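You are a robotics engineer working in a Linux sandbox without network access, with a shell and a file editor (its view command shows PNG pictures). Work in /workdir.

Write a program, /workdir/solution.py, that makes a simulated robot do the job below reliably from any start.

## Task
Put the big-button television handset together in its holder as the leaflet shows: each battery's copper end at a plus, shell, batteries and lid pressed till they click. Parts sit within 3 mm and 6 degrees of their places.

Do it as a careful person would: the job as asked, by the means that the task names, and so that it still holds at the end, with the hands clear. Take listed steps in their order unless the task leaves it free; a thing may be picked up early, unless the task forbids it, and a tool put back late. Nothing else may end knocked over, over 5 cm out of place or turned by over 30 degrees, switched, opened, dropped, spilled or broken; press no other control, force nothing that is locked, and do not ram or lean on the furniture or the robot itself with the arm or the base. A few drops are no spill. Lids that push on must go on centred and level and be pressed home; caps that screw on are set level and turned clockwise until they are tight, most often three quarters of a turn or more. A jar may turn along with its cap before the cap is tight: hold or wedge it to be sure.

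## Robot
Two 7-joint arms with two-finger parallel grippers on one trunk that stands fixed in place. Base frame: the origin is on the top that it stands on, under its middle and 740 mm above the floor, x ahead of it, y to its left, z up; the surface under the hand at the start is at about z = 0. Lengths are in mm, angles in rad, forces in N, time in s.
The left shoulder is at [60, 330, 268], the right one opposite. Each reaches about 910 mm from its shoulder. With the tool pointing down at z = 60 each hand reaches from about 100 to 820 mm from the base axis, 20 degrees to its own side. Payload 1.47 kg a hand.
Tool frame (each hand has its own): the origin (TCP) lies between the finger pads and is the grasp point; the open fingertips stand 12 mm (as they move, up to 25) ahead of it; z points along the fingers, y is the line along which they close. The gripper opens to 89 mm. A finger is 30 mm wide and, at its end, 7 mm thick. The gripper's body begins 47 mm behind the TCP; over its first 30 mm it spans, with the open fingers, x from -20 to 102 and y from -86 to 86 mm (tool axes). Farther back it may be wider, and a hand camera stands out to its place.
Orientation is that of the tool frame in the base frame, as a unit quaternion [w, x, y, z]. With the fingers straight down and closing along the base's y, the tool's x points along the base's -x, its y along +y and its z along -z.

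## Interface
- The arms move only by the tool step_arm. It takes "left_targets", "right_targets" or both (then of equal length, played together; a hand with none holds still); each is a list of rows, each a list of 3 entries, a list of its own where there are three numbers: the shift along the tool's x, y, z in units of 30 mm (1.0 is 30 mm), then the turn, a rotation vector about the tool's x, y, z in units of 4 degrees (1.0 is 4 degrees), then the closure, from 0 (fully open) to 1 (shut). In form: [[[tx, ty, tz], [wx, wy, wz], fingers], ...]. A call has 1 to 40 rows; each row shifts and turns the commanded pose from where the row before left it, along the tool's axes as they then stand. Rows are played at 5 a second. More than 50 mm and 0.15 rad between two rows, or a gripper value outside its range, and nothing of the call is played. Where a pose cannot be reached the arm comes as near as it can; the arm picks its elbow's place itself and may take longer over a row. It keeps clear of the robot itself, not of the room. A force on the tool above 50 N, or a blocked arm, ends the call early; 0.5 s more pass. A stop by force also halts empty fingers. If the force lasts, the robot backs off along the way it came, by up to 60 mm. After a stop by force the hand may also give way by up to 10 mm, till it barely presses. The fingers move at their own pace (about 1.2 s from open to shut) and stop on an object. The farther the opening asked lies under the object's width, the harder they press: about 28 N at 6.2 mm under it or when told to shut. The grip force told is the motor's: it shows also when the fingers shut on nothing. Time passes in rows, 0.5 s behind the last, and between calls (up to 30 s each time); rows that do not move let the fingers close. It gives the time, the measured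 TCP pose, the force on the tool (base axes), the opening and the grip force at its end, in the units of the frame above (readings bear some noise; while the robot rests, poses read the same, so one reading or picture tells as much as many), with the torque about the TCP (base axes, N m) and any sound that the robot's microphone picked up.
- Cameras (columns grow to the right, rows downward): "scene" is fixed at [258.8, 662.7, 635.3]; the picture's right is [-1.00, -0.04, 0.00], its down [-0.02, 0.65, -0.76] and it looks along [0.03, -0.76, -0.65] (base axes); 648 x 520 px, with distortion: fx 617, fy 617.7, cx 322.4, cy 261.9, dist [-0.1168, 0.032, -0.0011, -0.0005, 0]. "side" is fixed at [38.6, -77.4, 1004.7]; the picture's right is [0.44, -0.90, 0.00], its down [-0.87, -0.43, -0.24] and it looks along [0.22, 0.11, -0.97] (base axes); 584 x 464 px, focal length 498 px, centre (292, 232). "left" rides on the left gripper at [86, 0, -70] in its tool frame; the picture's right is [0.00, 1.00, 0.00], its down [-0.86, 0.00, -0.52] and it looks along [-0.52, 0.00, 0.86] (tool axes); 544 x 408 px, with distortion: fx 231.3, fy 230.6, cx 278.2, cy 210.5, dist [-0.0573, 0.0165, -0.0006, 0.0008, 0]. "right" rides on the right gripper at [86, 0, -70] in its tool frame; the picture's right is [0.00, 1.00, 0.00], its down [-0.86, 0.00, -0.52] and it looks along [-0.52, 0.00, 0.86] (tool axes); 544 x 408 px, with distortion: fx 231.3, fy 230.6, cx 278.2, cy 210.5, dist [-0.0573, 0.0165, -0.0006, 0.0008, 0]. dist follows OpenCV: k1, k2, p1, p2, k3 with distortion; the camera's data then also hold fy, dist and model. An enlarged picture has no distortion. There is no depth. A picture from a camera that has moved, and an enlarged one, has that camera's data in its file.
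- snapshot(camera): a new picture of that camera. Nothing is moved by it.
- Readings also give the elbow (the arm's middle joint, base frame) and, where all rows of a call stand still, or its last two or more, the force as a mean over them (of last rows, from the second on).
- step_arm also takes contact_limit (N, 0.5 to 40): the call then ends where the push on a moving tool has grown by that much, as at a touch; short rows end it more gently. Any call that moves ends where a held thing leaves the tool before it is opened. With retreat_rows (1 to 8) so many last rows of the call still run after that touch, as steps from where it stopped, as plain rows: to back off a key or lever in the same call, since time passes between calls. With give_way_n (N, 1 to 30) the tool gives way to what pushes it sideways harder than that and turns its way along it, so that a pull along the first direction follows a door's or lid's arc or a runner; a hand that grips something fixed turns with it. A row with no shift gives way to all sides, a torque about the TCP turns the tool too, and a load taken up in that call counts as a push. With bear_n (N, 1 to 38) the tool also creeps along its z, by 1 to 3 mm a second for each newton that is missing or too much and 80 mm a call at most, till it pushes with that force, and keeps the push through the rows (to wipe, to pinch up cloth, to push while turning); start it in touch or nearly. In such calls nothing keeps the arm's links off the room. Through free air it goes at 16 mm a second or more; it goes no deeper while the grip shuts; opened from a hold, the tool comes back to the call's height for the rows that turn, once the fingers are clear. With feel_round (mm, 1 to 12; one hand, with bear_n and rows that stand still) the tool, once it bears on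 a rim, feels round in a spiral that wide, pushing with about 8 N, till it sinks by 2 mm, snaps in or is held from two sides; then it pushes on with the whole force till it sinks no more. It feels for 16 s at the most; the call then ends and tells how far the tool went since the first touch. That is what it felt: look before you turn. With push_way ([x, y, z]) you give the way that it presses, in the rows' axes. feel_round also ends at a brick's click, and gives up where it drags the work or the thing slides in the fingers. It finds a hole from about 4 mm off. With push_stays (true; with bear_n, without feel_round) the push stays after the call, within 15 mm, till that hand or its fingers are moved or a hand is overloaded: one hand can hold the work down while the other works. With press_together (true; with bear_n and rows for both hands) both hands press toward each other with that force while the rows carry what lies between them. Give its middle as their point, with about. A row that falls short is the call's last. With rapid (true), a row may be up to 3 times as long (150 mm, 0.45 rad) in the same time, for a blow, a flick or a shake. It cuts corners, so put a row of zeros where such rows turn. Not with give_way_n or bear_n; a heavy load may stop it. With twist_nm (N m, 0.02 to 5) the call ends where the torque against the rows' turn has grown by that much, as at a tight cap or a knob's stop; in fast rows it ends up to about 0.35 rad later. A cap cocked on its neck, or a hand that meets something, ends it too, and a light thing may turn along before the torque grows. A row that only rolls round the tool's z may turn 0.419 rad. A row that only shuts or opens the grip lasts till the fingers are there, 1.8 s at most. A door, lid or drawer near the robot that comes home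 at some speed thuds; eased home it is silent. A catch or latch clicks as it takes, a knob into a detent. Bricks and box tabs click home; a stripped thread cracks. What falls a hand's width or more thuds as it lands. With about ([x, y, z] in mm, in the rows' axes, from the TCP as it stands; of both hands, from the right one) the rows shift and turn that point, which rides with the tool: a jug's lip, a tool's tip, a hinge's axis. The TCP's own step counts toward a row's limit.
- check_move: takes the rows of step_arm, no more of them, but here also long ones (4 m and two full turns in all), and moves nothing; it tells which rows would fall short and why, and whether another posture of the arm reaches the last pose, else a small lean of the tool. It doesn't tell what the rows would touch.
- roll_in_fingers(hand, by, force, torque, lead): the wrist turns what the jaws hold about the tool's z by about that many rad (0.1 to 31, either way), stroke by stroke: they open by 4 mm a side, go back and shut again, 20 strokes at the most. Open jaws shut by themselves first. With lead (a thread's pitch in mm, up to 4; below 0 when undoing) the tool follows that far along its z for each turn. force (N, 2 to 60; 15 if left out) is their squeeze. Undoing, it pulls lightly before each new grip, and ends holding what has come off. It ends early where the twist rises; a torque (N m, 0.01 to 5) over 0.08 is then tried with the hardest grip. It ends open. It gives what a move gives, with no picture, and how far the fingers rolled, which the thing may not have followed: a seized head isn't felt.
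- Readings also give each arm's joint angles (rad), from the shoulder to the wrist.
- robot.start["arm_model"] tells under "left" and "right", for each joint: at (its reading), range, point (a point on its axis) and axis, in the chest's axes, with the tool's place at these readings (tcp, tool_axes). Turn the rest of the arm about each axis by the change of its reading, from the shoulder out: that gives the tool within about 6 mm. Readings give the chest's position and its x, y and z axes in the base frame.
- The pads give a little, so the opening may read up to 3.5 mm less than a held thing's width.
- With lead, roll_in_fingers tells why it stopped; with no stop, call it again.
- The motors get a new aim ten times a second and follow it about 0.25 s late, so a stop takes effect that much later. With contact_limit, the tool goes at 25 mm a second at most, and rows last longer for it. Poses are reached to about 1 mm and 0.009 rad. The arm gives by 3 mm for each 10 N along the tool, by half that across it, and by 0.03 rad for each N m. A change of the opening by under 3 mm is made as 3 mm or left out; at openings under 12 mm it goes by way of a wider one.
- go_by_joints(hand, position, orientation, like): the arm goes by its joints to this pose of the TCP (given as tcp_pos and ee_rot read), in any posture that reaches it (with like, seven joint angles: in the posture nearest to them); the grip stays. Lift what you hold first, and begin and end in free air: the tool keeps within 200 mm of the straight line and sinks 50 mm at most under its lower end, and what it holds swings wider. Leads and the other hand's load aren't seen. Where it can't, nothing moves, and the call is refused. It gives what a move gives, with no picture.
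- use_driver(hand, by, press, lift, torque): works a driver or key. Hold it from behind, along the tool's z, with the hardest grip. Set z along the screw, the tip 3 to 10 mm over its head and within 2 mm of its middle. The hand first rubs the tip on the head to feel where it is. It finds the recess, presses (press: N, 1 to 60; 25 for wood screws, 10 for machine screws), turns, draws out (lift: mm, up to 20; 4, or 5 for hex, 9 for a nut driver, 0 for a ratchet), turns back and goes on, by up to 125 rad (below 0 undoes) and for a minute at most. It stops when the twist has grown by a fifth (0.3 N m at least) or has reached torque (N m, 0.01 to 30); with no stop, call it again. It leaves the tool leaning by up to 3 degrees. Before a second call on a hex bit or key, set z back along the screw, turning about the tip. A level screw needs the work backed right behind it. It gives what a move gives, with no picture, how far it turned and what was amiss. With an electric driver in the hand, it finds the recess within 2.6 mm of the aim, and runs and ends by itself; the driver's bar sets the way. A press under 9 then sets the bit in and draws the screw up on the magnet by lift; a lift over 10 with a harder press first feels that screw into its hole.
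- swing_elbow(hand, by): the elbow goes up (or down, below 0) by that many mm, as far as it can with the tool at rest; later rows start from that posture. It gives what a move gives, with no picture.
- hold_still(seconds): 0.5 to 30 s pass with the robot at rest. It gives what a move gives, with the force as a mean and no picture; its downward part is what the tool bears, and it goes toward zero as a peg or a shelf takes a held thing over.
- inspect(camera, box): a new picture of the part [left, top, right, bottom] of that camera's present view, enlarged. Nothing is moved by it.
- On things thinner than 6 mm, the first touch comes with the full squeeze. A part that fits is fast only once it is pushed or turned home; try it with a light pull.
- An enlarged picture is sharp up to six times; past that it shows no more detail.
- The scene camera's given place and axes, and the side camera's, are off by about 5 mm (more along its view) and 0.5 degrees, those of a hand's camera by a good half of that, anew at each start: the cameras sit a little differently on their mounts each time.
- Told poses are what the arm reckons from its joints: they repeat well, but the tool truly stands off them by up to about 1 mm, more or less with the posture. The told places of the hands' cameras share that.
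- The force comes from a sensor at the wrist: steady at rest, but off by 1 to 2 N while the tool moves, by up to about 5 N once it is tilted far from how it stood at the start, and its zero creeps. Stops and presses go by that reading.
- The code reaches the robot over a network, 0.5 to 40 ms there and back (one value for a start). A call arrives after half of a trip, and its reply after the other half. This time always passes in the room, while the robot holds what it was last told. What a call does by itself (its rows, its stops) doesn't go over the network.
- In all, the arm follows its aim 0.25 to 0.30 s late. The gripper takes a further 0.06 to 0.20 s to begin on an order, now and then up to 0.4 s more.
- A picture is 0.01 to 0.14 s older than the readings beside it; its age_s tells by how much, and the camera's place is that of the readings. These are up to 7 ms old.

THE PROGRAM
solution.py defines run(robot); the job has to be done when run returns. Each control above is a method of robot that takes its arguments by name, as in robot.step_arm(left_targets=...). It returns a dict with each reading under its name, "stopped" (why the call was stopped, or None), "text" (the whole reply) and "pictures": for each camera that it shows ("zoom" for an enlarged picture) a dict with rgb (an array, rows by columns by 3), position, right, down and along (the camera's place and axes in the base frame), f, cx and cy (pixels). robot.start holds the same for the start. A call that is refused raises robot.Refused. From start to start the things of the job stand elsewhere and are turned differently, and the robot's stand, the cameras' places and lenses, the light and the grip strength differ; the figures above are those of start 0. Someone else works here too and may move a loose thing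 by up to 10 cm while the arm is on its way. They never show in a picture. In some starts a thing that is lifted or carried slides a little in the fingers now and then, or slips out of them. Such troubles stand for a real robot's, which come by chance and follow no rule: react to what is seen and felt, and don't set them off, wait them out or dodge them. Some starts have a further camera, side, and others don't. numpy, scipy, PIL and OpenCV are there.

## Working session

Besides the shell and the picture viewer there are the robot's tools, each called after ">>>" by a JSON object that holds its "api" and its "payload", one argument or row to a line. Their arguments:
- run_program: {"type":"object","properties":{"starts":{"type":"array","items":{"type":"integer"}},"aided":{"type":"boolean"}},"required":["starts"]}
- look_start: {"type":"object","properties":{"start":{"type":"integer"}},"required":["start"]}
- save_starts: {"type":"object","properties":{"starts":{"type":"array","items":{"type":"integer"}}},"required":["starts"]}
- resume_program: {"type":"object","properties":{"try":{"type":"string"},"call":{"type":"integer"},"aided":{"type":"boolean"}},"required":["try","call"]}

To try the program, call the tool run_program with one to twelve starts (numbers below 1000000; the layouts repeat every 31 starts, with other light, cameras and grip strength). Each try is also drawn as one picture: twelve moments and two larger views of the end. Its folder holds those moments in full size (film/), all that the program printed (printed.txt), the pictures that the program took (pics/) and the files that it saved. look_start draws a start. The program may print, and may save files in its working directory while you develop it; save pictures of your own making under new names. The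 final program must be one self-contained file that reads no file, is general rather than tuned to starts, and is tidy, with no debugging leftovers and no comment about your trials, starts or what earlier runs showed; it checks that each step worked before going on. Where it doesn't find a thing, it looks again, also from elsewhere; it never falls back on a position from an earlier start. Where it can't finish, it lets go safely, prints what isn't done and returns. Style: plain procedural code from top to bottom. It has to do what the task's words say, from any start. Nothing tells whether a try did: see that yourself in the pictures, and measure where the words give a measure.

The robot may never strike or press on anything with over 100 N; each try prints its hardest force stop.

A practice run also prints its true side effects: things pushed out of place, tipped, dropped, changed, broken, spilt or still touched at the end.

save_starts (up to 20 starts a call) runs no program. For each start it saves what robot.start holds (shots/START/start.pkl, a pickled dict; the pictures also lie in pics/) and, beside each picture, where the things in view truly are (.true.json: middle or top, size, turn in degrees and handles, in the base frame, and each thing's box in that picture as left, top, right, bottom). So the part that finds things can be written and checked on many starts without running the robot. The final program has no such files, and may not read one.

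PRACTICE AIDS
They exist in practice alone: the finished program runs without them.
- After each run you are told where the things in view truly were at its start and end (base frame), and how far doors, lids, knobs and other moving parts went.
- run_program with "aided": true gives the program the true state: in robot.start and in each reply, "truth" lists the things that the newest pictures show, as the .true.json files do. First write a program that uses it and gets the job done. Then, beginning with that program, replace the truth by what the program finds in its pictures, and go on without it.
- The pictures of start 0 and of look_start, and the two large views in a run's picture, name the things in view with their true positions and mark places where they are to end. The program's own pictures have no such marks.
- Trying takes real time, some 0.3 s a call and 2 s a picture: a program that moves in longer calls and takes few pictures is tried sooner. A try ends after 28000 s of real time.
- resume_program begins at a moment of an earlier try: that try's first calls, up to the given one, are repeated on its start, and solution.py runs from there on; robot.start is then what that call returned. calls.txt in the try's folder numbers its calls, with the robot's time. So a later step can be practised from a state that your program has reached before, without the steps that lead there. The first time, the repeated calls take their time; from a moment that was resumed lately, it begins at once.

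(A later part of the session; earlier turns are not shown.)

```bash
cd /workdir; cat src/g_work.py
```

```text
# ---------------------------------------------------------------- taking parts

# A way of taking a part is the hand, its turn against the part and its slant: how far it leans, is set off along the
# fingers' width and is turned off the square. A part that is taken at a slant is set down and taken anew.
SLANTS = sorted((60 * any(slant) + np.dot(np.abs(slant), (1.3, 1, 1)), slant)
                for slant in product((0, 22, -22, 35, -35), (0, 11, -11), (0, 12, -12, 25, -25)))


def grip(part, turn, lean=0, aside=0, skew=0):
    """The hand's pose in the frame of a part that it takes."""
    dip = min(part.patch[turn % 180 // 90] / 2, 15) * np.tan(np.radians(abs(lean)))
    fingertips = hand_pose((part.handle, 0, part.tips + max(dip - 1.9, 0)), turn + skew, lean)
    return fingertips @ pose((aside, 0, -tip_length(part.widths[turn % 180])))


def surroundings(part):
    """The models and frames of the things that stand about a part."""
    things = [(other.model + SLAB * (other.model is BOARD), other.place) for other in job.parts
              if other.name != part.name and other.place is not None]
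    if part.model is BATTERY and 12.5 < part.place[2, 3] < 14 and not part.trail:
        things.append((PEGS, part.place))
    return things + [(BENCH + POSTS, job.bench)]


def covered(points, things):
    """The share of the points that lie in or under one of the things."""
    return np.any([hidden(apply(inv(frame), points), apply(inv(frame), (0, 0, 1e5)), model)
                   for model, frame in things], 0).mean()


def crowding(part, frame, width, spare):
    """How badly other things stand in the way of fingers that come down on a part, open to its width and to spare."""
    shares = []
    for margin in (0, 4):
        edge = (width + spare) / 2 + margin
        fingers = [(x, side * y, tip_length(width) - back) for x in np.linspace(-16 - margin, 16 + margin, 9)
                   for side in (-1, 1) for y, back in ((width / 2 + 1, 0), (edge, 0), (edge + 7, 0), (edge + 12, 10))]
        shares.append(covered(apply(frame, fingers), surroundings(part)))
    return 150 * (shares[0] > 0) + 400 * shares[0] + 200 * shares[1]


def best_way(part):
    """The best way of taking a part and, where it fits several ways round, the best seat."""
    seats = [part.seat @ pose(yaw=turn) for turn in range(0, 360, part.symmetry)]
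    if part.model is LID:
        seats = [min(seats, key=lambda seat: norm(turn_of(inv(part.base.place @ seat) @ part.place)))]
    best, least = None, np.inf
    for (awkwardness, slant), axis, half in product(SLANTS, part.widths, part.faces):
        if awkwardness - 40 > least or (slant[2] and not (part.button or (part.model is BATTERY and axis))):
            continue
        start = part.place @ grip(part, axis + half, *slant)
        failures = [(20, 60)[way[2] == slant] for way in part.failed if way[1] % 180 == axis]
        hindrance = (awkwardness + crowding(part, start, part.widths[axis], part.play) + 0.6 * part.widths[axis]
                     + sum(failures) + 100 * blind(raised(start, 35), part.place[:3, 3]))
        for hand, seat in product(job.mount, seats):
            way, end = (hand, axis + half, slant), part.base.place @ seat @ grip(part, axis + half)
            cost = (hindrance + effort(hand, start) + strain(hand, end) + 60 * (hand != job.hand)
                    + 0.08 * abs(winding(hand, start) - winding(hand, end))
                    + 80 * part.failed.count(way) + 1000 * (way in part.barred) - 40 * (way == part.way))
            if cost < least:
                best, least = (way, seat), cost
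    return best


def plan(part):
    """Settles the way of taking a part. One that lies far back shows that the leaflet ends short of it."""
    x, y, _ = apply(inv(job.bench), part.place[:3, 3])
    if y > 160:
        job.leaflet_end = np.clip(x + 25, job.leaflet_end, -175)
    for _ in range(40):
        part.way, part.seat = best_way(part)
        hand, part.turn, part.slant = part.way
        part.grip, part.width = grip(part, part.turn, *part.slant), part.widths[part.turn % 180]
        use(hand)
        straighten(hand)
        job.closure[hand] = 1 - (part.width + 20) / 89
        if in_reach(hand, raised(part.place @ part.grip, 35), CROSSING, part.place @ part.grip):
            return
        part.barred.append(part.way)


def hover(frame, opening):
    """Takes the empty hand to where its camera shows what lies under that pose."""
    job.closure[job.hand] = 1 - opening / 89
    return go(job.hand, raised(frame, 35), CROSSING)


def locate(part):
    """Takes a close look at a loose part and tells whether it is still there."""
    frame, share = match(close_ups(part, part.place), part, part.place, (-4, 0, 4), 7)
    if share > 0.45:
        part.place = frame
    else:
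        part.failed.append(part.way)
        lose(part, [part.place])
    return part.place is not None


def holding(part):
    """Whether the fingers, told to shut, stand at the part's width."""
    set_opening(job.hand, 0)
    return abs(job.now[job.hand + "_opening"] - part.width) < 3


def grasp(part):
    """Comes down on a part with open fingers and shuts them; tells whether they hold it."""
    hand, goal = job.hand, part.place @ part.grip
    deeper = 2 if part.trail else 0
    job.closure[hand] = 1 - (part.width + part.play) / 89
    creep(hand, backed(goal, -deeper), backed(goal, 14))
    if above(hand, backed(goal, -deeper)) > part.shallow + 2 * deeper:
        return False
    squared = part.place @ pose(yaw=part.slant[2])
    part.held = inv(goal) @ squared
    part.held[[0, 2], 3] = (inv(tool(hand)) @ squared)[[0, 2], 3]
    job.load = part
    return holding(part)


def let_go(part):
    if job.closure[job.hand] == 1:
        set_opening(job.hand, max(job.now[job.hand + "_opening"], part.width) + 8)
    part.held = job.load = None
    lift(job.hand, 30)


def pick_up(part):
    """Takes a part that has been found; tells whether that worked."""
    plan(part)
    if not (part.button or part.trail) and hover(part.base.place @ part.seat @ grip(part, part.turn), 60):
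        measure_base(part)
    if hover(raised(part.place, 20 * bool(part.trail)) @ part.grip, part.width + 20):
        if not (part.trail or (locate(part) and best_way(part)[0] == part.way)):
            return False
        if grasp(part):
            return True
        let_go(part)
        lose(part, [part.place])
    part.failed.append(part.way)
    return False


def room_for(part):
    """Points just above the ground, in a part's frame, that cover it and the room for the fingers round it."""
    return list(product(*[np.linspace(-1, 1, 9) * (size / 2 + 30) for size in part.patch], [1 - part.foot]))


def free_spot(part):
    """A place on the bare table where the part is easy to set down and to take."""
    things, room, options = surroundings(part), room_for(part), []
    for x, y in product(np.arange(-200, 80 - part.patch[0] / 2, 20), range(-190, 31, 20)):
        spot = pose(apply(job.bench, (x, y, part.foot)), yaw_of(part.place))
        cost = 2000 * covered(apply(spot, room), things) + 0.05 * norm((spot - part.place)[:2, 3])
        for turn in range(0, 360, 45 if part.tipping else 360):
            frame, again = spot @ pose(yaw=turn, pitch=part.tipping), spot @ pose(yaw=turn) @ grip(part, part.turn)
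            options.append((cost + effort(job.hand, frame @ part.grip) + strain(job.hand, again), frame))
    return min(options, key=lambda option: option[0])[1]


def set_down(part):
    """Sets the held part down on the bare table; if it has been lost, notes where."""
    hand, place = job.hand, free_spot(part)
    goal = place @ inv(part.held)
    if holding(part):
        go(hand, raised(goal, 15), CROSSING)
    if holding(part):
        creep(hand, raised(goal, -5))
        part.place, part.trail = pose((*(tool(hand) - goal)[:2, 3], 0)) @ place, []
    else:
        lose(part, [frame @ part.held for frame in (*job.way, tool(hand)) if norm((frame - tool(hand))[:3, 3]) < 75])
    part.way = None
    part.failed.clear()
    part.barred.clear()
    let_go(part)


def turn_over(part):
    """Takes a tumbled button by the sides of its flange and sets it down a good way nearer to upright."""
    stem, side = part.place[:3, 2], int(abs(part.place[2, 1]) < abs(part.place[2, 0]))
    across = np.cross(stem, (0, 0, 1))
    if len(part.model[0].corners) == 4:
        across = np.copysign(1, across @ part.place[:3, side]) * part.place[:3, side]
    flange = pose(apply(part.place, (0, 0, 6.6)), np.degrees(np.arctan2(-across[0], across[1])))
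    stand_in = copy(part)
    vars(stand_in).update(place=flange, widths={0: part.patch[side]}, handle=-4, tips=-4, foot=10, shallow=0, play=10,
                          faces=(0,), tipping=50)
    if pick_up(stand_in):
        set_down(stand_in)
    lose(part, stand_in.trail or [stand_in.place])


# ---------------------------------------------------------------- putting parts in

def sits_well(part):
    """Looks at the held part and tells whether it still sits in the fingers as it was taken."""
    frame = tool(job.hand) @ part.held
    pictures, freedom = close_ups(part, frame), (*np.roll((2, 0.4), part.turn % 180 // 90), 0.1, 0.2, 0.2, 0.2)
    seen, share = fit(pictures, part.model, frame, freedom, 2)
    slid = max(fit(pictures, part.model, raised(frame, -by), freedom, 2)[1] for by in (3, 6, 9, 12))
    return share > max(slid - 0.17, 0.2) and norm(seen[:3, 3] - frame[:3, 3]) < 1.8


def measure_base(part):
    """Brings the place of what the part goes into up to date, if the camera shows enough of it."""
    base = part.base
    pictures = close_ups(part, base.place @ part.seat, 120)
    for picture in pictures:
        picture.in_front += [(other.model, other.place) for other in job.parts if other.seated and other.base is base]
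        if part.held is not None:
            picture.in_front.append((part.model, tool(job.hand) @ part.held))
    model = shell_model() if base is job.shell else base.model
    near, far = [fit(pictures, model, start, (1.5, 1.5, 0.03, 0.02, 0.02, 0.4), 2)
                 for start in (base.place, search(pictures[0], model, [base.place], 4)[0])]
    frame, share = far if far[1] > near[1] + 0.1 else near
    if share > 0.4:
        base.place = frame


def in_seat(part, frame):
    """Whether a part at that frame lies in its seat, or near enough to it to be pressed home."""
    error, slack = inv(part.base.place @ part.seat) @ frame, 1.8 if part.press else 1
    return norm(error[:3, 3]) < 2.8 * slack and abs(wrap(yaw_of(error), part.symmetry)) < 4.5 and error[2, 2] > 0.985


def seen_seated(part):
    """The frame at which the camera, from where it is, shows a part in its seat, or None."""
    seat = part.base.place @ part.seat
    frame, share = fit(close_ups(part, seat), part.model, seat, (2, 2, 0.3, 0.3, 0.3, 3), 2.5)
    return frame if share >= (0.4 if part.press else 0.6) and in_seat(part, frame) else None


def shows_seated(part):
    """Tells whether a part that has been let go shows in its seat; if not, it counts as lost."""
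    part.place = seen_seated(part)
    if part.place is None:
        lose(part, [*part.trail, part.base.place @ part.seat])
    return part.place is not None


def lower_in(part):
    """Lowers the held part into its seat, feeling for it if need be; tells whether it got there."""
    if part.button:
        measure_base(part)
    hand, home = job.hand, part.base.place @ part.seat @ inv(part.held)
    goal = raised(home, part.release)
    # A button that catches is tried at spots close by, since feeling round would shake those that are already in.
    for attempt in range(7 if part.button else 1):
        aside = pose(0.6 * bool(attempt) * pose(yaw=150 * attempt)[:3, 0])
        if attempt:
            lift(hand, 5)
        creep(hand, aside @ goal, aside @ raised(home, part.entry + 2))
        if above(hand, goal) > part.leeway:
            bear(hand, 6, 5)
        if above(hand, goal) <= part.leeway:
            break
    else:
        bear(hand, 6, 5, feel_round=3)
    if above(hand, goal) < part.leeway + 0.4:
        # The fingers need to be over the shell's rim to open, and a first lift may only take the push off.
        for _ in range(3):
            if part.button and above(hand, goal) < -0.8:
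                lift(hand, -above(hand, goal))
        return True
    # A long part that has slid down in the fingers is in all the same, and would take the shell along if drawn out.
    return part.patch[0] > 100 and seen_seated(part) is not None


def put_in(part):
    """Carries the held part to its seat, lets go of it there and looks at it; if it won't go in, sets it down."""
    clicks = job.clicks
    over = raised(part.base.place @ part.seat, part.entry + 5) @ inv(part.held)
    if go(job.hand, over, CROSSING) and sits_well(part) and (lower_in(part) or job.clicks > clicks):
        let_go(part)
    else:
        set_down(part)
        if part.place is not None:
            return
    hover(part.base.place @ part.seat @ part.grip, part.width + 24)
    shows_seated(part)


def touch(part, spots, turns=(0, 180)):
    """Sets shut fingertips down towards the handiest of these spots of a part; tells whether the hand got there."""
    hand = job.hand
    goals = [hand_pose(spot + (0, 0, 24.3), yaw_of(part.place) + turn)
             for spot, turn in product(apply(part.place, spots), turns)]
    goal = min(goals, key=lambda at: effort(hand, at) + crowding(part, at, 0, 0) + norm((at - part.place)[:2, 3]))
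    set_opening(hand, 0)
    if not go(hand, raised(goal, 45), CROSSING):
        return False
    creep(hand, goal, raised(goal, 12))
    return True


def press_home(part, clicks):
    """Presses on a part with shut fingers; tells whether more than so many clicks have been heard by then."""
    if touch(part, [(0, 0, part.press - 2)]):
        for force in (12, 22, 32):
            bear(job.hand, force, 8)
            if job.clicks > clicks:
                break
        lift(job.hand, 30)
    return job.clicks > clicks


def drag(part):
    """Draws a part that is hemmed in a little way into the clear; the back shell is drawn by its battery bay."""
    things, room = surroundings(part), apply(part.place, room_for(part))
    shift = min((pose(35 * pose(yaw=way)[:3, 0]) for way in range(0, 360, 30)),
                key=lambda shift: covered(apply(shift, room), things))
    spots = list(product(np.linspace(-0.5, 0.5, 5) * part.patch[0], np.linspace(-0.3, 0.3, 3) * part.patch[1], [0]))
    if touch(part, [(-49.5, 0, 10)]) if part is job.back else touch(part, spots, range(0, 360, 15)):
        start = job.aim[job.hand]
        play(job.hand, [start] * 5 + line(start, shift @ start, 3), bear_n=4, give_way_n=8)
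        lift(job.hand, 30)
    part.failed.append(part.failed[-1])
    lose(part, [part.place, shift @ part.place])
```

```bash
cd /workdir; cat src/h_main.py; cat src/a_head.py; cat src/b_motion.py
```

```text
# ---------------------------------------------------------------- the job

def begin(robot):
    job.robot, job.now = robot, dict(robot.start)
    job.mount, job.closure, job.bench, job.hand, job.clicks = {}, {"left": 0.0, "right": 0.0}, None, None, 0
    job.leaflet_end, job.load = -300, None
    job.aim = {hand: tool(hand) for hand in SIDE}
    job.shell = thing("front shell", HOLES, None, (196, 56), spots=[(-45, 0), (45, 0)])
    job.parts = handset_parts(job.shell)
    job.back = job.parts[9]
    job.first_views = {name: prepared(picture, name) for name, picture in robot.start["pictures"].items()}
    for hand in SIDE:
        job.first_views[hand].on_tool = inv(tool(hand)) @ job.first_views[hand].pose


def assemble(part):
    """Takes a part and puts it in; one that lies askew or is hard to get at is first set down in the clear."""
    clicks, presses = job.clicks, 0
    for _ in range(16):
        if part.place is None:
            look_for(part)
        if in_seat(part, part.place) and presses < 2:
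            if part.press is None or press_home(part, clicks):
                part.place = part.base.place @ part.seat if part.press else part.place
                part.trail, part.seated = [], True
                return
            presses += 1
            lose(part, [part.place])
        elif len(part.failed) % 4 == 3 and off_holder(part.place):
            drag(part)
        elif part.button and part.place[2, 2] < 0.6:
            turn_over(part)
        elif pick_up(part):
            presses = 0
            if part.trail or any(part.slant):
                set_down(part)
            else:
                put_in(part)
    raise Unfinished(f"the {part.name} would not go in")


def check_buttons(buttons):
    """Looks the buttons over, since putting in one may have nudged another, and sees to any that is out of place."""
    for heading in (90, 0, 45):
        if buttons and look_down(apply(job.bench, (0, 0, 25)), 190, yaw_of(job.bench) + heading):
            buttons = [part for part in buttons if not shows_seated(part)]
    for part in buttons:
        part.seated = False
        assemble(part)


def plus_ahead(picture, seat):
    """How much brighter the cross stroke of a plus shows at a battery seat's +x end than at the other, -1 to 1."""
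    strokes = [[[(end * x, y + along, -5.25) for along in np.linspace(-2.5, 2.5, 6)]
                for x, y in product(np.linspace(13, 17, 9), range(-2, 3))] for end in (1, -1)]
    ahead, behind = sample(picture.smooth, project(picture, apply(seat, strokes))).mean(3).min(2).max(1)
    return (ahead - behind) / (ahead + behind)


def read_marks(batteries):
    """Turns each battery's seat so that the copper end comes to lie at the plus that is printed in the bay."""
    bay = apply(job.back.place, (-49.5, 0, 9))
    for heading in (90, 0, 45):
        if look_down(bay, 150, yaw_of(job.bench) + heading):
            measure_base(batteries[0])
            picture = enlarge(hand_view(job.hand), bay, 80)
            readings = [plus_ahead(picture, job.back.place @ part.seat) for part in batteries]
            if min(readings) < -0.12 and max(readings) > 0.12:
                for part, reading in zip(batteries, readings):
                    part.seat = part.seat @ pose(yaw=180 * (reading < 0))
                return
    raise Unfinished("the plus marks could not be read")


def withdraw():
    """Sets down what is held and takes the hand clear."""
    if job.load:
        set_down(job.load)
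    if job.hand:
        park(job.hand)


def run(robot):
    begin(robot)
    *buttons, board, back, first_battery, second_battery, lid = job.parts
    try:
        find_holder()
        calibrate_hands()
        for part in buttons:
            assemble(part)
        check_buttons(buttons)
        assemble(board)
        assemble(back)
        read_marks([first_battery, second_battery])
        assemble(first_battery)
        assemble(second_battery)
        assemble(lid)
        print("The handset is put together.")
    except (Unfinished, robot.Refused) as trouble:
        print(f"Stopped: {trouble}. Not fitted:", ", ".join(part.name for part in job.parts if not part.seated))
    withdraw()
import re
from contextlib import suppress
from copy import copy
from itertools import product
from types import SimpleNamespace

import cv2
import numpy as np
from numpy.linalg import inv, norm
from scipy.optimize import least_squares
from scipy.spatial.transform import Rotation

SIDE = {"left": 1, "right": -1}
OTHER = {"left": "right", "right": "left"}
SHOULDER = {"left": np.array([60.0, 330.0]), "right": np.array([60.0, -330.0])}
CAMERA = np.array([86.0, 0.0, -70.0])
CROSSING = 78
HAND_CORNERS = np.array([(x, side * y, z) for side in (-1, 1) for x, y, z in (
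    (110, 20, -55), (110, 20, -95), (20, 65, -47), (-20, 65, -47), (-64, 18, -78), (-45, 45, -200), (45, 45, -200))])
job = SimpleNamespace()


class Unfinished(Exception):
    """The job cannot go on."""


# ---------------------------------------------------------------- poses

def pose(position=(0, 0, 0), yaw=0.0, pitch=0.0):
    """A 4 x 4 pose; the angles are in degrees."""
    out = np.eye(4)
    out[:3, :3] = Rotation.from_euler("ZY", [yaw, pitch], degrees=True).as_matrix()
    out[:3, 3] = position
    return out


def twist(shift=(0, 0, 0), turn=(0, 0, 0)):
    """A 4 x 4 pose from a shift and a rotation vector."""
    out = pose(shift)
    out[:3, :3] = Rotation.from_rotvec(turn).as_matrix()
    return out


def turn_of(frame):
    return Rotation.from_matrix(frame[:3, :3]).as_rotvec()


def yaw_of(frame):
    """The heading of a frame, from its y axis, which pitching leaves alone."""
    return np.degrees(np.arctan2(-frame[0, 1], frame[1, 1]))


def apply(frame, points):
    return np.asarray(points, float) @ frame[:3, :3].T + frame[:3, 3]


def raised(frame, by):
    return pose((0, 0, by)) @ frame


def backed(frame, by):
    """A hand pose drawn back along the fingers."""
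    return frame @ pose((0, 0, -by))


def wrap(degrees, period=360):
    return (degrees + period / 2) % period - period / 2


def hand_pose(position, yaw, lean=0.0):
    """Fingers down, the camera looking towards yaw; a lean of 31 has it look straight down."""
    return pose(position, yaw, 180 + lean)


# ---------------------------------------------------------------- moving

def call(name, **arguments):
    reply = getattr(job.robot, name)(**arguments)
    job.now.update(reply)
    job.clicks += any(sound in str(reply.get("heard")) for sound in ("snap", "click"))
    return reply


def tool(hand):
    w, x, y, z = job.now[hand + "_ee_rot"]
    return twist(job.now[hand + "_tcp_pos"], Rotation.from_quat([x, y, z, w]).as_rotvec())


def rows_through(hand, frames):
    rows = []
    for here, there in zip([job.aim[hand], *frames], frames):
        step = inv(here) @ there
        rows.append([(step[:3, 3] / 30).tolist(), (np.degrees(turn_of(step)) / 4).tolist(), job.closure[hand]])
    return rows


def winding(hand, frame):
    """How far the wrist is wound from the end of its range, in degrees."""
    out = frame[:2, 3] - SHOULDER[hand]
    return (SIDE[hand] * (yaw_of(frame) - np.degrees(np.arctan2(out[1], out[0]))) + 25) % 360 - 25


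def line(start, goal, step, about=0.0):
    """The poses after start on the straight line to goal; it turns the way round that is nearer to about."""
    turn = about + wrap(yaw_of(goal) - yaw_of(start) - about)
    lean = turn_of(inv(pose(yaw=turn) @ start) @ goal)
    shift = goal[:3, 3] - start[:3, 3]
    count = int(max(norm(shift) / step, (abs(np.radians(turn)) + norm(lean)) / 0.14)) + 1
    frames = []
    for part in np.arange(1, count + 1) / count:
        frames.append(pose(yaw=part * turn) @ start @ twist(turn=part * lean))
        frames[-1][:3, 3] = start[:3, 3] + part * shift
    return frames


def path(hand, goals):
    """The poses from where the hand is by way of the goals, turning as the wrist's range allows."""
    frames = [job.aim[hand]]
    wound = np.degrees(job.now[hand + "_joint angles"][6]) + 160
    for goal in goals:
        step = 24 if job.closure[hand] == 1 else 48
        frames += line(frames[-1], goal, step, SIDE[hand] * (winding(hand, goal) - wound))
        wound = winding(hand, goal)
    return frames[1:]


def play(hand, frames, **options):
    """Plays the poses and keeps track of the arm's aim, which the tool follows only to a millimetre."""
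    rows = rows_through(hand, frames)
    for first in range(0, len(rows), 40):
        reply = call("step_arm", **{hand + "_targets": rows[first:first + 40]}, **options)
        if reply["stopped"]:
            break
    error = inv(frames[-1]) @ tool(hand)
    trust = 1 if reply["stopped"] or norm(error[:3, 3]) > 1.6 else 0.35
    job.aim[hand] = frames[-1] @ twist(trust * error[:3, 3], trust * turn_of(error))
    return reply


def intrusion(frame):
    """How deep a hand at that pose is in the room that the table, leaflet, router and wall may take up."""
    if job.bench is None:
        return 0
    x, y, z = apply(inv(job.bench) @ frame, HAND_CORNERS).T
    leaflet = np.min([y - 140 - 0.68 * z, x - job.leaflet_end + 10, 260 - x], 0)
    router = np.min([y - 125, x - 245, 180 - z], 0)
    return max(leaflet.max(), router.max(), y.max() - 310, 30 - z.min(), 0)


def strain(hand, frame):
    """How unwelcome a hand pose is: 0 is easy, and above 100 it is hardly to be had."""
    wrist, corners = apply(frame, (0, 0, -245)), apply(frame, HAND_CORNERS)
    reach = norm(wrist[:2] - SHOULDER[hand])
    stretch = np.hypot(reach - 76, wrist[2] - 268) + 76
    cramped = max(260 + 0.35 * max(frame[2, 3] - 30, 0) - reach, 0)
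    if job.bench is not None and apply(inv(job.bench), (*SHOULDER[hand], 0))[1] > 45:
        cramped *= 3  # the elbow of a folded arm swings out, and this shoulder stands near the wall
    depths = [intrusion(frame), 200 - reach, 185 - norm(wrist[:2] - SHOULDER[OTHER[hand]]),
              *[62 - norm(corners[:, :2] - column, axis=1).min() for column in ((20, 0), *SHOULDER.values())]]
    return cramped + max(stretch - 620, 0) + 0.3 * max(abs(winding(hand, frame) - 140) - 110, 0) + 4 * max(depths)


def effort(hand, frame):
    """The strain of a pose, plus a little for the turn that leads there."""
    return strain(hand, frame) + 0.05 * abs(winding(hand, frame) - winding(hand, tool(hand)))


def twisted(hand):
    """Whether the arm's first and third joints have turned far against each other."""
    return abs(job.now[hand + "_joint angles"][2]) > 1.5


def change_posture(hand, goal, like):
    """Lifts the hand into free air, then takes it by the joints to the goal, in the posture nearest to like."""
    lift(hand, max(170 - tool(hand)[2, 3], 0))
    x, y, z, w = Rotation.from_matrix(goal[:3, :3]).as_quat().tolist()
    with suppress(job.robot.Refused):
        call("go_by_joints", hand=hand, position=[*goal[:2, 3].tolist(), max(float(goal[2, 3]), 170)],
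             orientation=[w, x, y, z], like=like)
        job.aim[hand] = tool(hand)


def straighten(hand):
    """Brings the elbow over the line from the shoulder to the wrist, away from the wall and the joints' limits."""
    if twisted(hand):
        joints = job.now[hand + "_joint angles"]
        change_posture(hand, tool(hand), [joints[0] + joints[2], 0, 0, joints[3], 0, joints[5], joints[6]])
    out = apply(tool(hand), (0, 0, -245))[:2] - SHOULDER[hand]
    if abs(np.linalg.det([out / norm(out), job.now[hand + "_elbow"][:2] - SHOULDER[hand]])) > 45:
        call("swing_elbow", hand=hand, by=300)


def route(hand, goal, height):
    """The way of least strain to the goal, crossing with the TCP at that height or more."""
    here = job.aim[hand]
    start, end = raised(here, max(height - here[2, 3], 0)), raised(goal, max(height - goal[2, 3], 0))
    spots = [start[:3, 3], end[:3, 3]]
    if job.bench is not None:
        spots.append(apply(job.bench, (0, -40, max(start[2, 3], end[2, 3]))))
    paths = []
    for turning in [[], *[[pose(spot - frame[:3, 3]) @ frame for frame in (start, end)] for spot in spots]]:
        goals = [start, *turning, end, goal]
        paths.append(path(hand, [b for a, b in zip([here] + goals, goals) if not np.allclose(a, b)]) + [goal])
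    return min(paths, key=lambda frames: max(strain(hand, frame) for frame in frames) + 0.3 * len(frames))


def in_reach(hand, goal, height, *further):
    """Whether the arm can take its route to the goal and go on to further poses, clear of the robot's body."""
    frames = route(hand, goal, height)
    frames = frames[::len(frames) // 12 + 1]
    reply = job.robot.check_move(**{hand + "_targets": rows_through(hand, [*frames, goal, *further])})
    last_short = re.search(r"(\d+) \(row", reply["text"])
    return last_short is None or int(last_short[1]) <= len(frames)


def go(hand, goal, height=0.0):
    """Takes the hand to the goal, feeling its way where it passes close to things; tells whether it got there."""
    if intrusion(goal) > 45:
        return False
    for _ in range(2):
        straighten(hand)
        job.way = route(hand, goal, height)
        care = {"contact_limit": 10} if max(map(intrusion, job.way)) > 8 else {}
        if play(hand, job.way, **care)["stopped"]:
            return False
        if not twisted(hand):
            break
    return norm(tool(hand)[:3, 3] - goal[:3, 3]) < 4


def slide(hand, goal):
    """A short, straight move."""
    play(hand, line(job.aim[hand], goal, 12) + [goal])


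def lift(hand, by):
    slide(hand, raised(job.aim[hand], by))


def creep(hand, goal, by_way_of=None):
    """Moves gently towards the goal, up to the first touch."""
    frames = [job.aim[hand]] + ([] if by_way_of is None else line(job.aim[hand], by_way_of, 5))
    play(hand, frames[1:] + line(frames[-1], goal, 2) + [goal], contact_limit=4)


def above(hand, frame):
    return tool(hand)[2, 3] - frame[2, 3]


def bear(hand, force, rows, **options):
    """Pushes along the fingers with that force."""
    play(hand, [job.aim[hand]] * rows, bear_n=force, **options)


def set_opening(hand, opening):
    job.closure[hand] = float(np.clip(1 - opening / 89, 0, 1))
    play(hand, [job.aim[hand]])


def viewpoint(point, distance, yaw, lean=0.0, sight=(-0.3, 0, 0.954)):
    """The hand pose that shows the point along that line of sight, given in the tool's axes."""
    frame = hand_pose((0, 0, 0), yaw, lean)
    frame[:3, 3] = point - apply(frame, CAMERA + distance * np.array(sight) / norm(sight))
    return frame


def park(hand):
    """Takes a hand up and out of the other's way."""
    spots = [hand_pose((*(SHOULDER[hand] + 370 * pose(yaw=way)[:2, 0]), 300), way + 30 * SIDE[hand])
             for way in range(-75, 76, 15)]
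    work = apply(job.bench, (0, -40, 0))[:2]
    spot = min(spots, key=lambda frame: strain(hand, frame) - min(norm(frame[:2, 3] - work), 600))
    if norm(tool(hand)[:3, 3] - spot[:3, 3]) > 20:
        go(hand, spot, 200)
    if norm(tool(hand)[:3, 3] - spot[:3, 3]) > 100:
        change_posture(hand, spot, job.robot.start[hand + "_joint angles"])
```

```bash
cd /workdir; ls runs/086_start208; python seq.py runs/086_start208 2>/dev/null | head -80; cat seq.py; cat lg.sh; cat runs/086_start208/printed.txt | head -50
```

```text
calls.txt
film
film.png
fit001.jpg
fit002.jpg
fit003.jpg
fit004.jpg
fit005.jpg
fit006.jpg
fit007.jpg
fit008.jpg
fit009.jpg
fit010.jpg
fit011.jpg
fit012.jpg
fit013.jpg
fit014.jpg
fit015.jpg
fit016.jpg
fit017.jpg
fit018.jpg
fit019.jpg
fit020.jpg
fit021.jpg
fit022.jpg
fit023.jpg
fit024.jpg
fit025.jpg
fit026.jpg
fit027.jpg
fit028.jpg
fit029.jpg
fit030.jpg
fit031.jpg
fit032.jpg
fit033.jpg
fit034.jpg
fit035.jpg
fit036.jpg
fit037.jpg
fit038.jpg
fit039.jpg
fit040.jpg
fit041.jpg
fit042.jpg
fit043.jpg
fit044.jpg
fit045.jpg
fit046.jpg
fit047.jpg
fit048.jpg
fit049.jpg
fit050.jpg
fit051.jpg
fit052.jpg
fit053.jpg
fit054.jpg
fit055.jpg
fit056.jpg
fit057.jpg
fit058.jpg
fit059.jpg
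fit060.jpg
fit061.jpg
fit062.jpg
fit063.jpg
fit064.jpg
fit065.jpg
fit066.jpg
fit067.jpg
fit068.jpg
fit069.jpg
fit070.jpg
fit071.jpg
fit072.jpg
fit073.jpg
fit074.jpg
fit075.jpg
fit076.jpg
fit077.jpg
fit078.jpg
fit079.jpg
fit080.jpg
fit081.jpg
fit082.jpg
fit083.jpg
fit084.jpg
fit085.jpg
fit086.jpg
fit087.jpg
fit088.jpg
fit089.jpg
fit090.jpg
fit091.jpg
fit092.jpg
fit093.jpg
fit094.jpg
fit095.jpg
fit096.jpg
fit097.jpg
fit098.jpg
fit099.jpg
fit100.jpg
fit101.jpg
fit102.jpg
fit103.jpg
fit104.jpg
fit105.jpg
fit106.jpg
fit107.jpg
fit108.jpg
fit109.jpg
log.txt
pics
plus.jpg
printed.txt
solution.py
state0037.pkl
state0049.pkl
state0080.pkl
state0093.pkl
state0106.pkl
state0119.pkl
state0132.pkl
state0145.pkl
state0168.pkl
state0188.pkl
state0217.pkl
state0236.pkl
state0256.pkl
import sys
for r in sys.argv[1:]:
    L=[l.split() for l in open(f'runs/{r}/calls.txt')]
    t=0;out=[]
    for l in L:
        n=int(l[0]);tt=float(l[1]);nm={'step_arm':'s','inspect':'I','snapshot':'P','check_move':'c','swing_elbow':'E','go_by_joints':'J'}.get(l[3],l[3])
        out.append((f'[{n}]' if nm=='c' else '')+nm+(f'{tt-t:.1f}' if nm in 'sEJ' else ''));t=tt
    print(r,' '.join(out));print()
#!/bin/bash
# lg.sh run from to [width]
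awk -v a=$2 -v b=$3 '/^\[/{split(substr($1,2),x," "); n=x[1]+0} n>=a&&n<=b&&/^\[/' runs/$1/log.txt | sed -E "s/step //; s/\{.contact_limit.: 4(.0)?\}//; s/stopped in row ([0-9]+) \([a-z]+ hand\): the force on the tool changed.*/TOUCH \1/; s/\/assem[a-z]*//; s/ +/ /g" | cut -c1-${4:-150}
43 go held thing l; 47 down big; The handset is put together.
```

```bash
cd /workdir; cat src/bb_models.py; ./lg.sh 086_start208 20 60 200
```

```text
# ---------------------------------------------------------------- what the things look like
# A model is a list of convex prisms. A prism's tint is the change of colour on crossing its edge inwards.

DARK, LIGHT = (-0.58, -0.58, -0.58), (0.58, 0.58, 0.58)
WOOD, GREY, TEAL, GREEN = (1, 0, -1), (-1, 0, 1), (-1, 0.6, 0.4), (-1, 1, 0)


def prism(corners, top, height=0.0, tint=(0, 0, 0), axes=np.eye(4)):
    return SimpleNamespace(corners=np.array(corners, float), top=top, bottom=top - height, tint=tint, axes=axes)


def oblong(length, width, x=0.0, y=0.0, radius=0.0):
    corners = []
    for quarter, (i, j) in enumerate([(1, 1), (-1, 1), (-1, -1), (1, -1)]):
        for angle in np.pi / 2 * (quarter + np.linspace(0, 1, 6 if radius else 1)):
            corners.append((x + i * (length / 2 - radius) + radius * np.cos(angle),
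                            y + j * (width / 2 - radius) + radius * np.sin(angle)))
    return corners


def disc(diameter, x=0.0, y=0.0):
    return [(x + diameter / 2 * np.cos(a), y + diameter / 2 * np.sin(a)) for a in np.arange(28) * np.pi / 14]


def button(cap, flange, stem):
    return [prism(cap, 6, 4.9), prism(flange, 7.25, 1.25), prism(stem, 15.05, 7.8), prism(disc(5.35), 15.5, tint=DARK)]


SQUARE = button(oblong(12, 12), oblong(16, 16), oblong(8, 8))
ROCKER = button(oblong(26, 11), oblong(30, 15), oblong(14, 8))
ROUND = button(disc(14), disc(18), oblong(8, 8))
BIG = button(disc(24), disc(28), oblong(12, 12))
BOARD = [prism(oblong(184, 48), 1.6, tint=GREEN), prism(oblong(20, 16, -2), 10.6, 9),
         prism(disc(5, 86, -13), 1.6), prism(disc(5, -86), 1.6),
         *[prism(disc(3.3, 75.4, 5.9 * k), 1.6, tint=LIGHT) for k in range(-3, 4)]]
BACK = [prism(oblong(196, 56, radius=7), 20, 20), prism(oblong(50, 30, 40), 20, tint=LIGHT),
        prism(oblong(47, 39, -49.5), 20)]
BATTERY = [prism(disc(10.1), 11.5, 33.2, TEAL, pose(pitch=90)), prism(disc(10.1), 21.7, 10.2, WOOD, pose(pitch=90))]
LID = [prism(oblong(54.7, 44.7), 3, 2.6)]
HOLES = [prism(outline, 16.7, tint=WOOD) for outline in (
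    disc(25, 2), oblong(27, 12, 40, 12.5), oblong(27, 12, 40, -12.5), disc(15, 73, 11),
    *[oblong(13, 13, x, y) for x in (-58, -30) for y in (-12.5, 12.5)])]
RIM = [prism(oblong(190, 3, 0, y), 23, 6) for y in (-26.5, 26.5)] + [
    prism(oblong(3, 50, x), 23, 6) for x in (-96.5, 96.5)]
POSTS = [prism(disc(size, x, y), top, height) for x, y in ((86, -13), (-86, 0))
         for size, top, height in ((8, 27, 10), (4, 32, 5))]
SLAB = [prism(oblong(184, 48), 1.6, 1.6)]
PEGS = [prism(oblong(5, 4, x, y), 0, 5) for x in (-13, 13) for y in (-8, 8)]
MAST = [prism(disc(92), 50, 50), prism(oblong(190, 56, -22), 200, 150)]
BENCH = [prism(oblong(3000, 3000), 0, 50), prism(oblong(222, 82), 17, 17),
         *[prism(oblong(222, 16, 0, y), 23, 6) for y in (-33, 33)],
         *[prism(oblong(16, 82, x), 23, 6) for x in (-103, 103)]]


def thing(name, model, colour, patch, seat=(0, 0, 0), **more):
    """A part of the handset.

    colour, patch: the hue and saturation (None is grey) and the size that it shows from above
    base, seat: the part that it goes into, and where
    button: whether it is one of the buttons, which may tumble and are too small to hide their base
    foot, rest: its height on the bare table, and where it is laid out
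    handle, tips, shallow: where along it and how high on it the fingertips go, and how much higher they may stay
    widths, play: what the fingers close on, by the hand's turn against it, and how much wider they come down
    faces, tipping: which ways round the hand may stand, and how far it tips the part as it sets it down
    entry, release: how far above its seat it begins to go in, and is let go
    leeway: how much higher than that it may be let go
    press: the height of its top, if it has to be pressed till it clicks
    spots: where to look at it closely
    place, held: its frame on the bench and in the hand, while these are known
    trail: the frames near which it may have fallen, and may lie anyhow
    way, failed, barred: the way of taking it that is planned, those that did not work and those out of reach"""
    plain = dict(base=None, button=False, symmetry=360, foot=0.0, rest=0.0, handle=0, shallow=2.2, play=14,
                 faces=(0, 180), tipping=0, entry=6, release=-0.5, leeway=3, press=None, spots=[(0, 0)], place=None,
                 held=None, trail=[], way=None, failed=[], barred=[], seated=False)
    return SimpleNamespace(name=name, model=model, colour=colour, patch=np.array(patch), seat=pose(seat),
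                           **{**plain, **more})


def handset_parts(shell):
    """The parts in the order of the leaflet's steps."""
    key = dict(base=shell, button=True, tips=9.5, shallow=3.3, release=3.2, leeway=0.7)
    stem = dict(key, symmetry=90, widths={0: 8, 90: 8})
    rocker = dict(key, symmetry=180, widths={0: 8, 90: 14})
    back = thing("back shell", BACK, None, (196, 56), (0, 0, 23), base=shell, widths={0: 56}, tips=7, entry=13,
                 press=20, spots=[(-55, 0), (50, 0)])
    cell = dict(base=back, foot=5.25, rest=5.25, widths={0: 10.5, 90: 44}, play=7, tips=-3, shallow=1.6, entry=11,
                release=9.5, leeway=1.5, press=5.25)
    return [
        thing("big button", BIG, (265, 0.55), (28, 28), (2, 0, 11), **dict(stem, widths={0: 12, 90: 12})),
        thing("first rocker", ROCKER, None, (30, 15), (40, 12.5, 11), **rocker),
        thing("second rocker", ROCKER, None, (30, 15), (40, -12.5, 11), **rocker),
        thing("round button", ROUND, (1, 0.7), (18, 18), (73, 11, 11), **stem),
        thing("orange button", SQUARE, (23, 0.83), (16, 16), (-30, 12.5, 11), **stem),
        thing("green button", SQUARE, (127, 0.45), (16, 16), (-30, -12.5, 11), **stem),
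        thing("yellow button", SQUARE, (47, 0.88), (16, 16), (-58, 12.5, 11), **stem),
        thing("blue button", SQUARE, (222, 0.65), (16, 16), (-58, -12.5, 11), **stem),
        thing("circuit board", BOARD, (140, 0.42), (184, 48), (0, 0, 27), base=shell, rest=12, handle=-2,
              widths={0: 16, 90: 20}, tips=3.2, spots=[(-60, 0), (60, 0)]),
        back,
        thing("first battery", BATTERY, (178, 0.42), (33, 10), (-49.5, -7.2, 14.25), **cell),
        thing("second battery", BATTERY, (178, 0.42), (33, 10), (-49.5, 7.2, 14.25), **cell),
        thing("battery lid", LID, None, (55, 45), (-49.5, 0, 20), base=back, symmetry=180, foot=3.7, rest=17.8,
              widths={0: 45, 90: 55}, tips=-1, shallow=1.6, release=0, leeway=2.6, press=3.4)]
[20 24s] r go/calibrate 9 (-73.71,-19.77,154.30 y-110.21 t0.1,0.1) F [-0.3 -0.5 0.4] o 88.7 J-0.3,0.1,0.3 
[22 24s] fit#12 calibrate shell 0.79 (-4.31,1.89,1.33 y0.11 t0.1,0.0) d (-0.07,0.49,1.33 y0.11 t0.1,0.0)
[22 24s] fit#13 calibrate shell 0.79 (-4.31,1.89,1.32 y0.11 t0.1,0.0) d (-0.00,0.00,-0.00 y0.00 t0.0,0.0)
[22 24s] mount [ 2.34 -2.09 0.68] [-0.05 0.06 -0.12] 0.9975 bench (597.44,-377.88,0.08 y-44.85 t0.0,0.0)
[24 26s] r go/look_down 6 (-0.11,-39.21,241.82 y-90.17 t-15.0,0.1) F [0.1 0.2 0.2] o 88.7 J-0.3,0.3,0.2 
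[26 26s] fit#14 identify BIG 0.84 (-170.60,-39.80,-0.07 y90.82 t0.0,0.0) d (-1.55,0.08,0.01 y23.23 t0.0,0.0)
[27 26s] fit#15 identify ROCKER 0.95 (-216.53,39.25,-0.07 y-153.17 t0.0,-0.0) d (1.13,0.18,0.01 y0.65 t0.0,-0.0)
[28 26s] fit#16 identify ROCKER 0.20 (111.98,10.07,-0.08 y90.49 t0.0,-0.0) d (0.88,10.24,-0.00 y-0.67 t0.0,-0.0)
[29 26s] fit#17 identify SQUARE 0.46 (231.21,-90.23,-0.08 y176.24 t-0.0,-0.0) d (1.46,0.69,-0.00 y-4.61 t-0.0,-0.0)
[30 26s] fit#18 identify SQUARE 0.26 (190.58,-157.46,-0.08 y-99.48 t-0.0,-0.0) d (4.91,1.59,-0.00 y80.17 t-0.0,-0.0)
[31 26s] fit#19 identify SQUARE 0.82 (-185.81,-132.15,-0.07 y173.86 t-0.0,-0.0) d (-2.36,1.71,0.01 y84.75 t-0.0,-0.0)
[32 26s] fit#20 identify SQUARE 0.94 (-274.01,-52.06,-0.07 y175.81 t0.0,-0.0) d (1.15,1.77,0.00 y-3.12 t0.0,-0.0)
[33 26s] fit#21 identify BACK 0.98 (9.57,-206.30,-0.05 y8.82 t-0.0,0.0) d (-0.37,9.84,0.03 y179.96 t-0.0,0.0)
[34 26s] fit#22 identify BATTERY 0.79 (234.60,-108.53,5.16 y86.09 t0.0,0.0) d (2.00,-0.69,-0.01 y2.91 t0.0,0.0)
[34 26s] fit#23 identify BATTERY 0.46 (233.90,-118.43,5.16 y-93.56 t-0.0,-0.0) d (-2.07,1.17,-0.01 y3.27 t-0.0,-0.0)
[35 26s] fit#24 identify BATTERY 0.81 (234.59,-108.52,5.16 y86.07 t0.0,0.0) d (2.00,-0.68,-0.01 y2.90 t0.0,0.0)
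[35 26s] fit#25 identify BATTERY 0.47 (233.87,-118.46,5.16 y-93.75 t-0.0,-0.0) d (-2.05,1.14,-0.01 y3.08 t-0.0,-0.0)
[36 26s] fit#26 identify BATTERY 0.41 (163.34,-151.74,13.17 y174.88 t-0.0,0.0) d (6.23,-5.60,8.00 y0.39 t-0.0,0.0)
[36 26s] fit#27 identify BATTERY 0.61 (173.57,-152.69,13.16 y-5.39 t-0.0,0.0) d (-5.95,5.64,7.99 y0.12 t-0.0,0.0)
[37 26s] fit#28 identify LID 0.83 (184.52,-43.53,17.74 y174.51 t0.0,0.0) d (-3.22,1.75,0.01 y0.16 t0.0,0.0)
[38 26s] ==== plan big button right 180 (0, 0, 0) (-170.60,-39.80,-0.07 y90.82 t0.0,0.0)
[39 31s] r go/hover 7 (-170.88,-39.12,69.72 y-89.35 t0.0,-0.0) F [-0.2 -0.6 0.8] o 32.5 J-0.2,0.0,0.3 
[40 31s] fit#29 locate BIG 0.88 (-170.28,-39.44,-0.03 y91.22 t-0.0,0.0) d (0.36,-0.33,0.04 y0.39 t-0.0,-0.0)
[41 34s] r creep/grasp 14 (-170.39,-39.20,34.72 y-88.89 t-0.0,0.0) F [ 0. -0.8 0.7] o 25.7 J-0.2,0.1,0.3 
[42 36s] r set_opening/holding/gras 1 (-170.39,-39.20,34.92 y-88.89 t-0.0,0.0) F [-0.1 -0.7 1.2] o 11.5 J-0.2,0.1,0.3 
[43 39s] r go/put_in 12 (2.32,0.31,56.42 y-89.86 t-0.1,-0.1) F [-0.4 -0.6 0.5] o 0.0 J-0.3,0.5,0.3 stopped in row 12 (right hand): the held thing left the tool 
[43 39s] GO FAILED right (2.00,0.25,56.75 y-90.00 t-0.0,-0.0) at (2.32,0.31,56.42 y-89.86 t-0.1,-0.1) [-0.33 0.48 0.25 1.94 -0.17 0.75 -0.76]
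[44 40s] r set_opening/holding/set_ 1 (2.25,0.38,56.42 y-89.86 t-0.2,-0.2) F [-0.3 -0.4 0.5] o 0.0 J-0.3,0.5,0.3 
[45 41s] r set_opening/holding/set_ 1 (2.25,0.38,56.42 y-89.86 t-0.2,-0.2) F [-0.3 -0.5 0.6] o 0.0 J-0.3,0.5,0.3 
[46 42s] r set_opening/let_go/set_d 1 (2.25,0.38,56.42 y-89.86 t-0.2,-0.2) F [-0.4 -0.5 0.5] o 20.1 J-0.3,0.5,0.3 
[47 43s] r slide/lift/let_go 4 (1.97,-0.04,86.22 y-89.86 t-0.2,-0.2) F [-0.4 -0.8 0.3] o 20.1 J-0.3,0.4,0.3 
[48 44s] r go/hover 2 (2.18,0.17,81.02 y-89.86 t-0.2,-0.2) F [-0.2 -0.6 0.5] o 36.0 J-0.3,0.4,0.3 
[49 44s] fit#30 seen_seated BIG 0.79 (2.54,-0.29,10.97 y91.89 t-0.0,-0.0) d (-0.29,-0.54,-0.03 y1.89 t-0.0,-0.0)
[50 44s] ==== plan first rocker right 90 (0, 0, 0) (-216.53,39.25,-0.07 y-153.17 t0.0,-0.0)
[51 46s] r go/hover 7 (-216.43,39.55,69.52 y-63.13 t-0.0,-0.2) F [ 0.1 -0.7 0.2] o 32.9 J-0.2,0.2,0.5 
[52 46s] fit#31 locate ROCKER 0.86 (-215.83,39.61,-0.03 y-153.12 t-0.0,0.0) d (-0.79,-0.00,0.04 y0.05 t-0.0,0.0)
[53 50s] r creep/grasp 14 (-215.86,40.12,34.02 y-63.13 t0.1,0.3) F [ 0. -0.9 0.5] o 27.9 J-0.1,0.3,0.4 
[54 51s] r set_opening/holding/gras 1 (-215.86,40.12,34.02 y-63.13 t0.1,0.3) F [ 0.2 -0.9 0.4] o 13.6 J-0.1,0.3,0.4 
[55 55s] r go/put_in 15 (39.76,12.73,55.72 y-89.76 t0.0,-0.1) F [-0.1 -0.8 0.5] o 13.6 J-0.3,0.6,0.2 
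[56 55s] fit#32 sits_well ROCKER 0.72 (39.62,11.95,21.68 y-179.75 t0.1,-0.0) d (0.08,0.30,0.01 y0.00 t-0.0,-0.0)
[56 55s] slid [np.float64(0.37), np.float64(0.33), np.float64(0.37), np.float64(0.2)]
[57 55s] fit#33 measure_base shell 0.61 (0.47,-0.39,0.00 y-0.07 t0.0,-0.0) d (0.47,-0.39,0.00 y-0.07 t0.0,-0.0)
[57 55s] fit#34 measure_base shell 0.61 (0.47,-0.40,0.00 y-0.07 t0.0,-0.0) d (0.12,-0.04,0.00 y-0.07 t0.0,-0.0)
[58 57s] r creep/lower_in 5 (41.24,12.65,48.42 y-90.23 t0.1,-0.1) F [-0.1 -0.5 0.4] o 13.6 J-0.3,0.6,0.2 
[59 58s] r set_opening/let_go/put_i 1 (41.17,12.58,48.42 y-90.23 t0.1,-0.1) F [-0.5 -0.4 0.5] o 22.3 J-0.3,0.6,0.2 
[60 59s] r slide/lift/let_go 4 (41.03,12.44,78.12 y-90.23 t0.1,-0.1) F [ 0. -0.7 -0.1] o 22.3 J-0.3,0.5,0.2 
```

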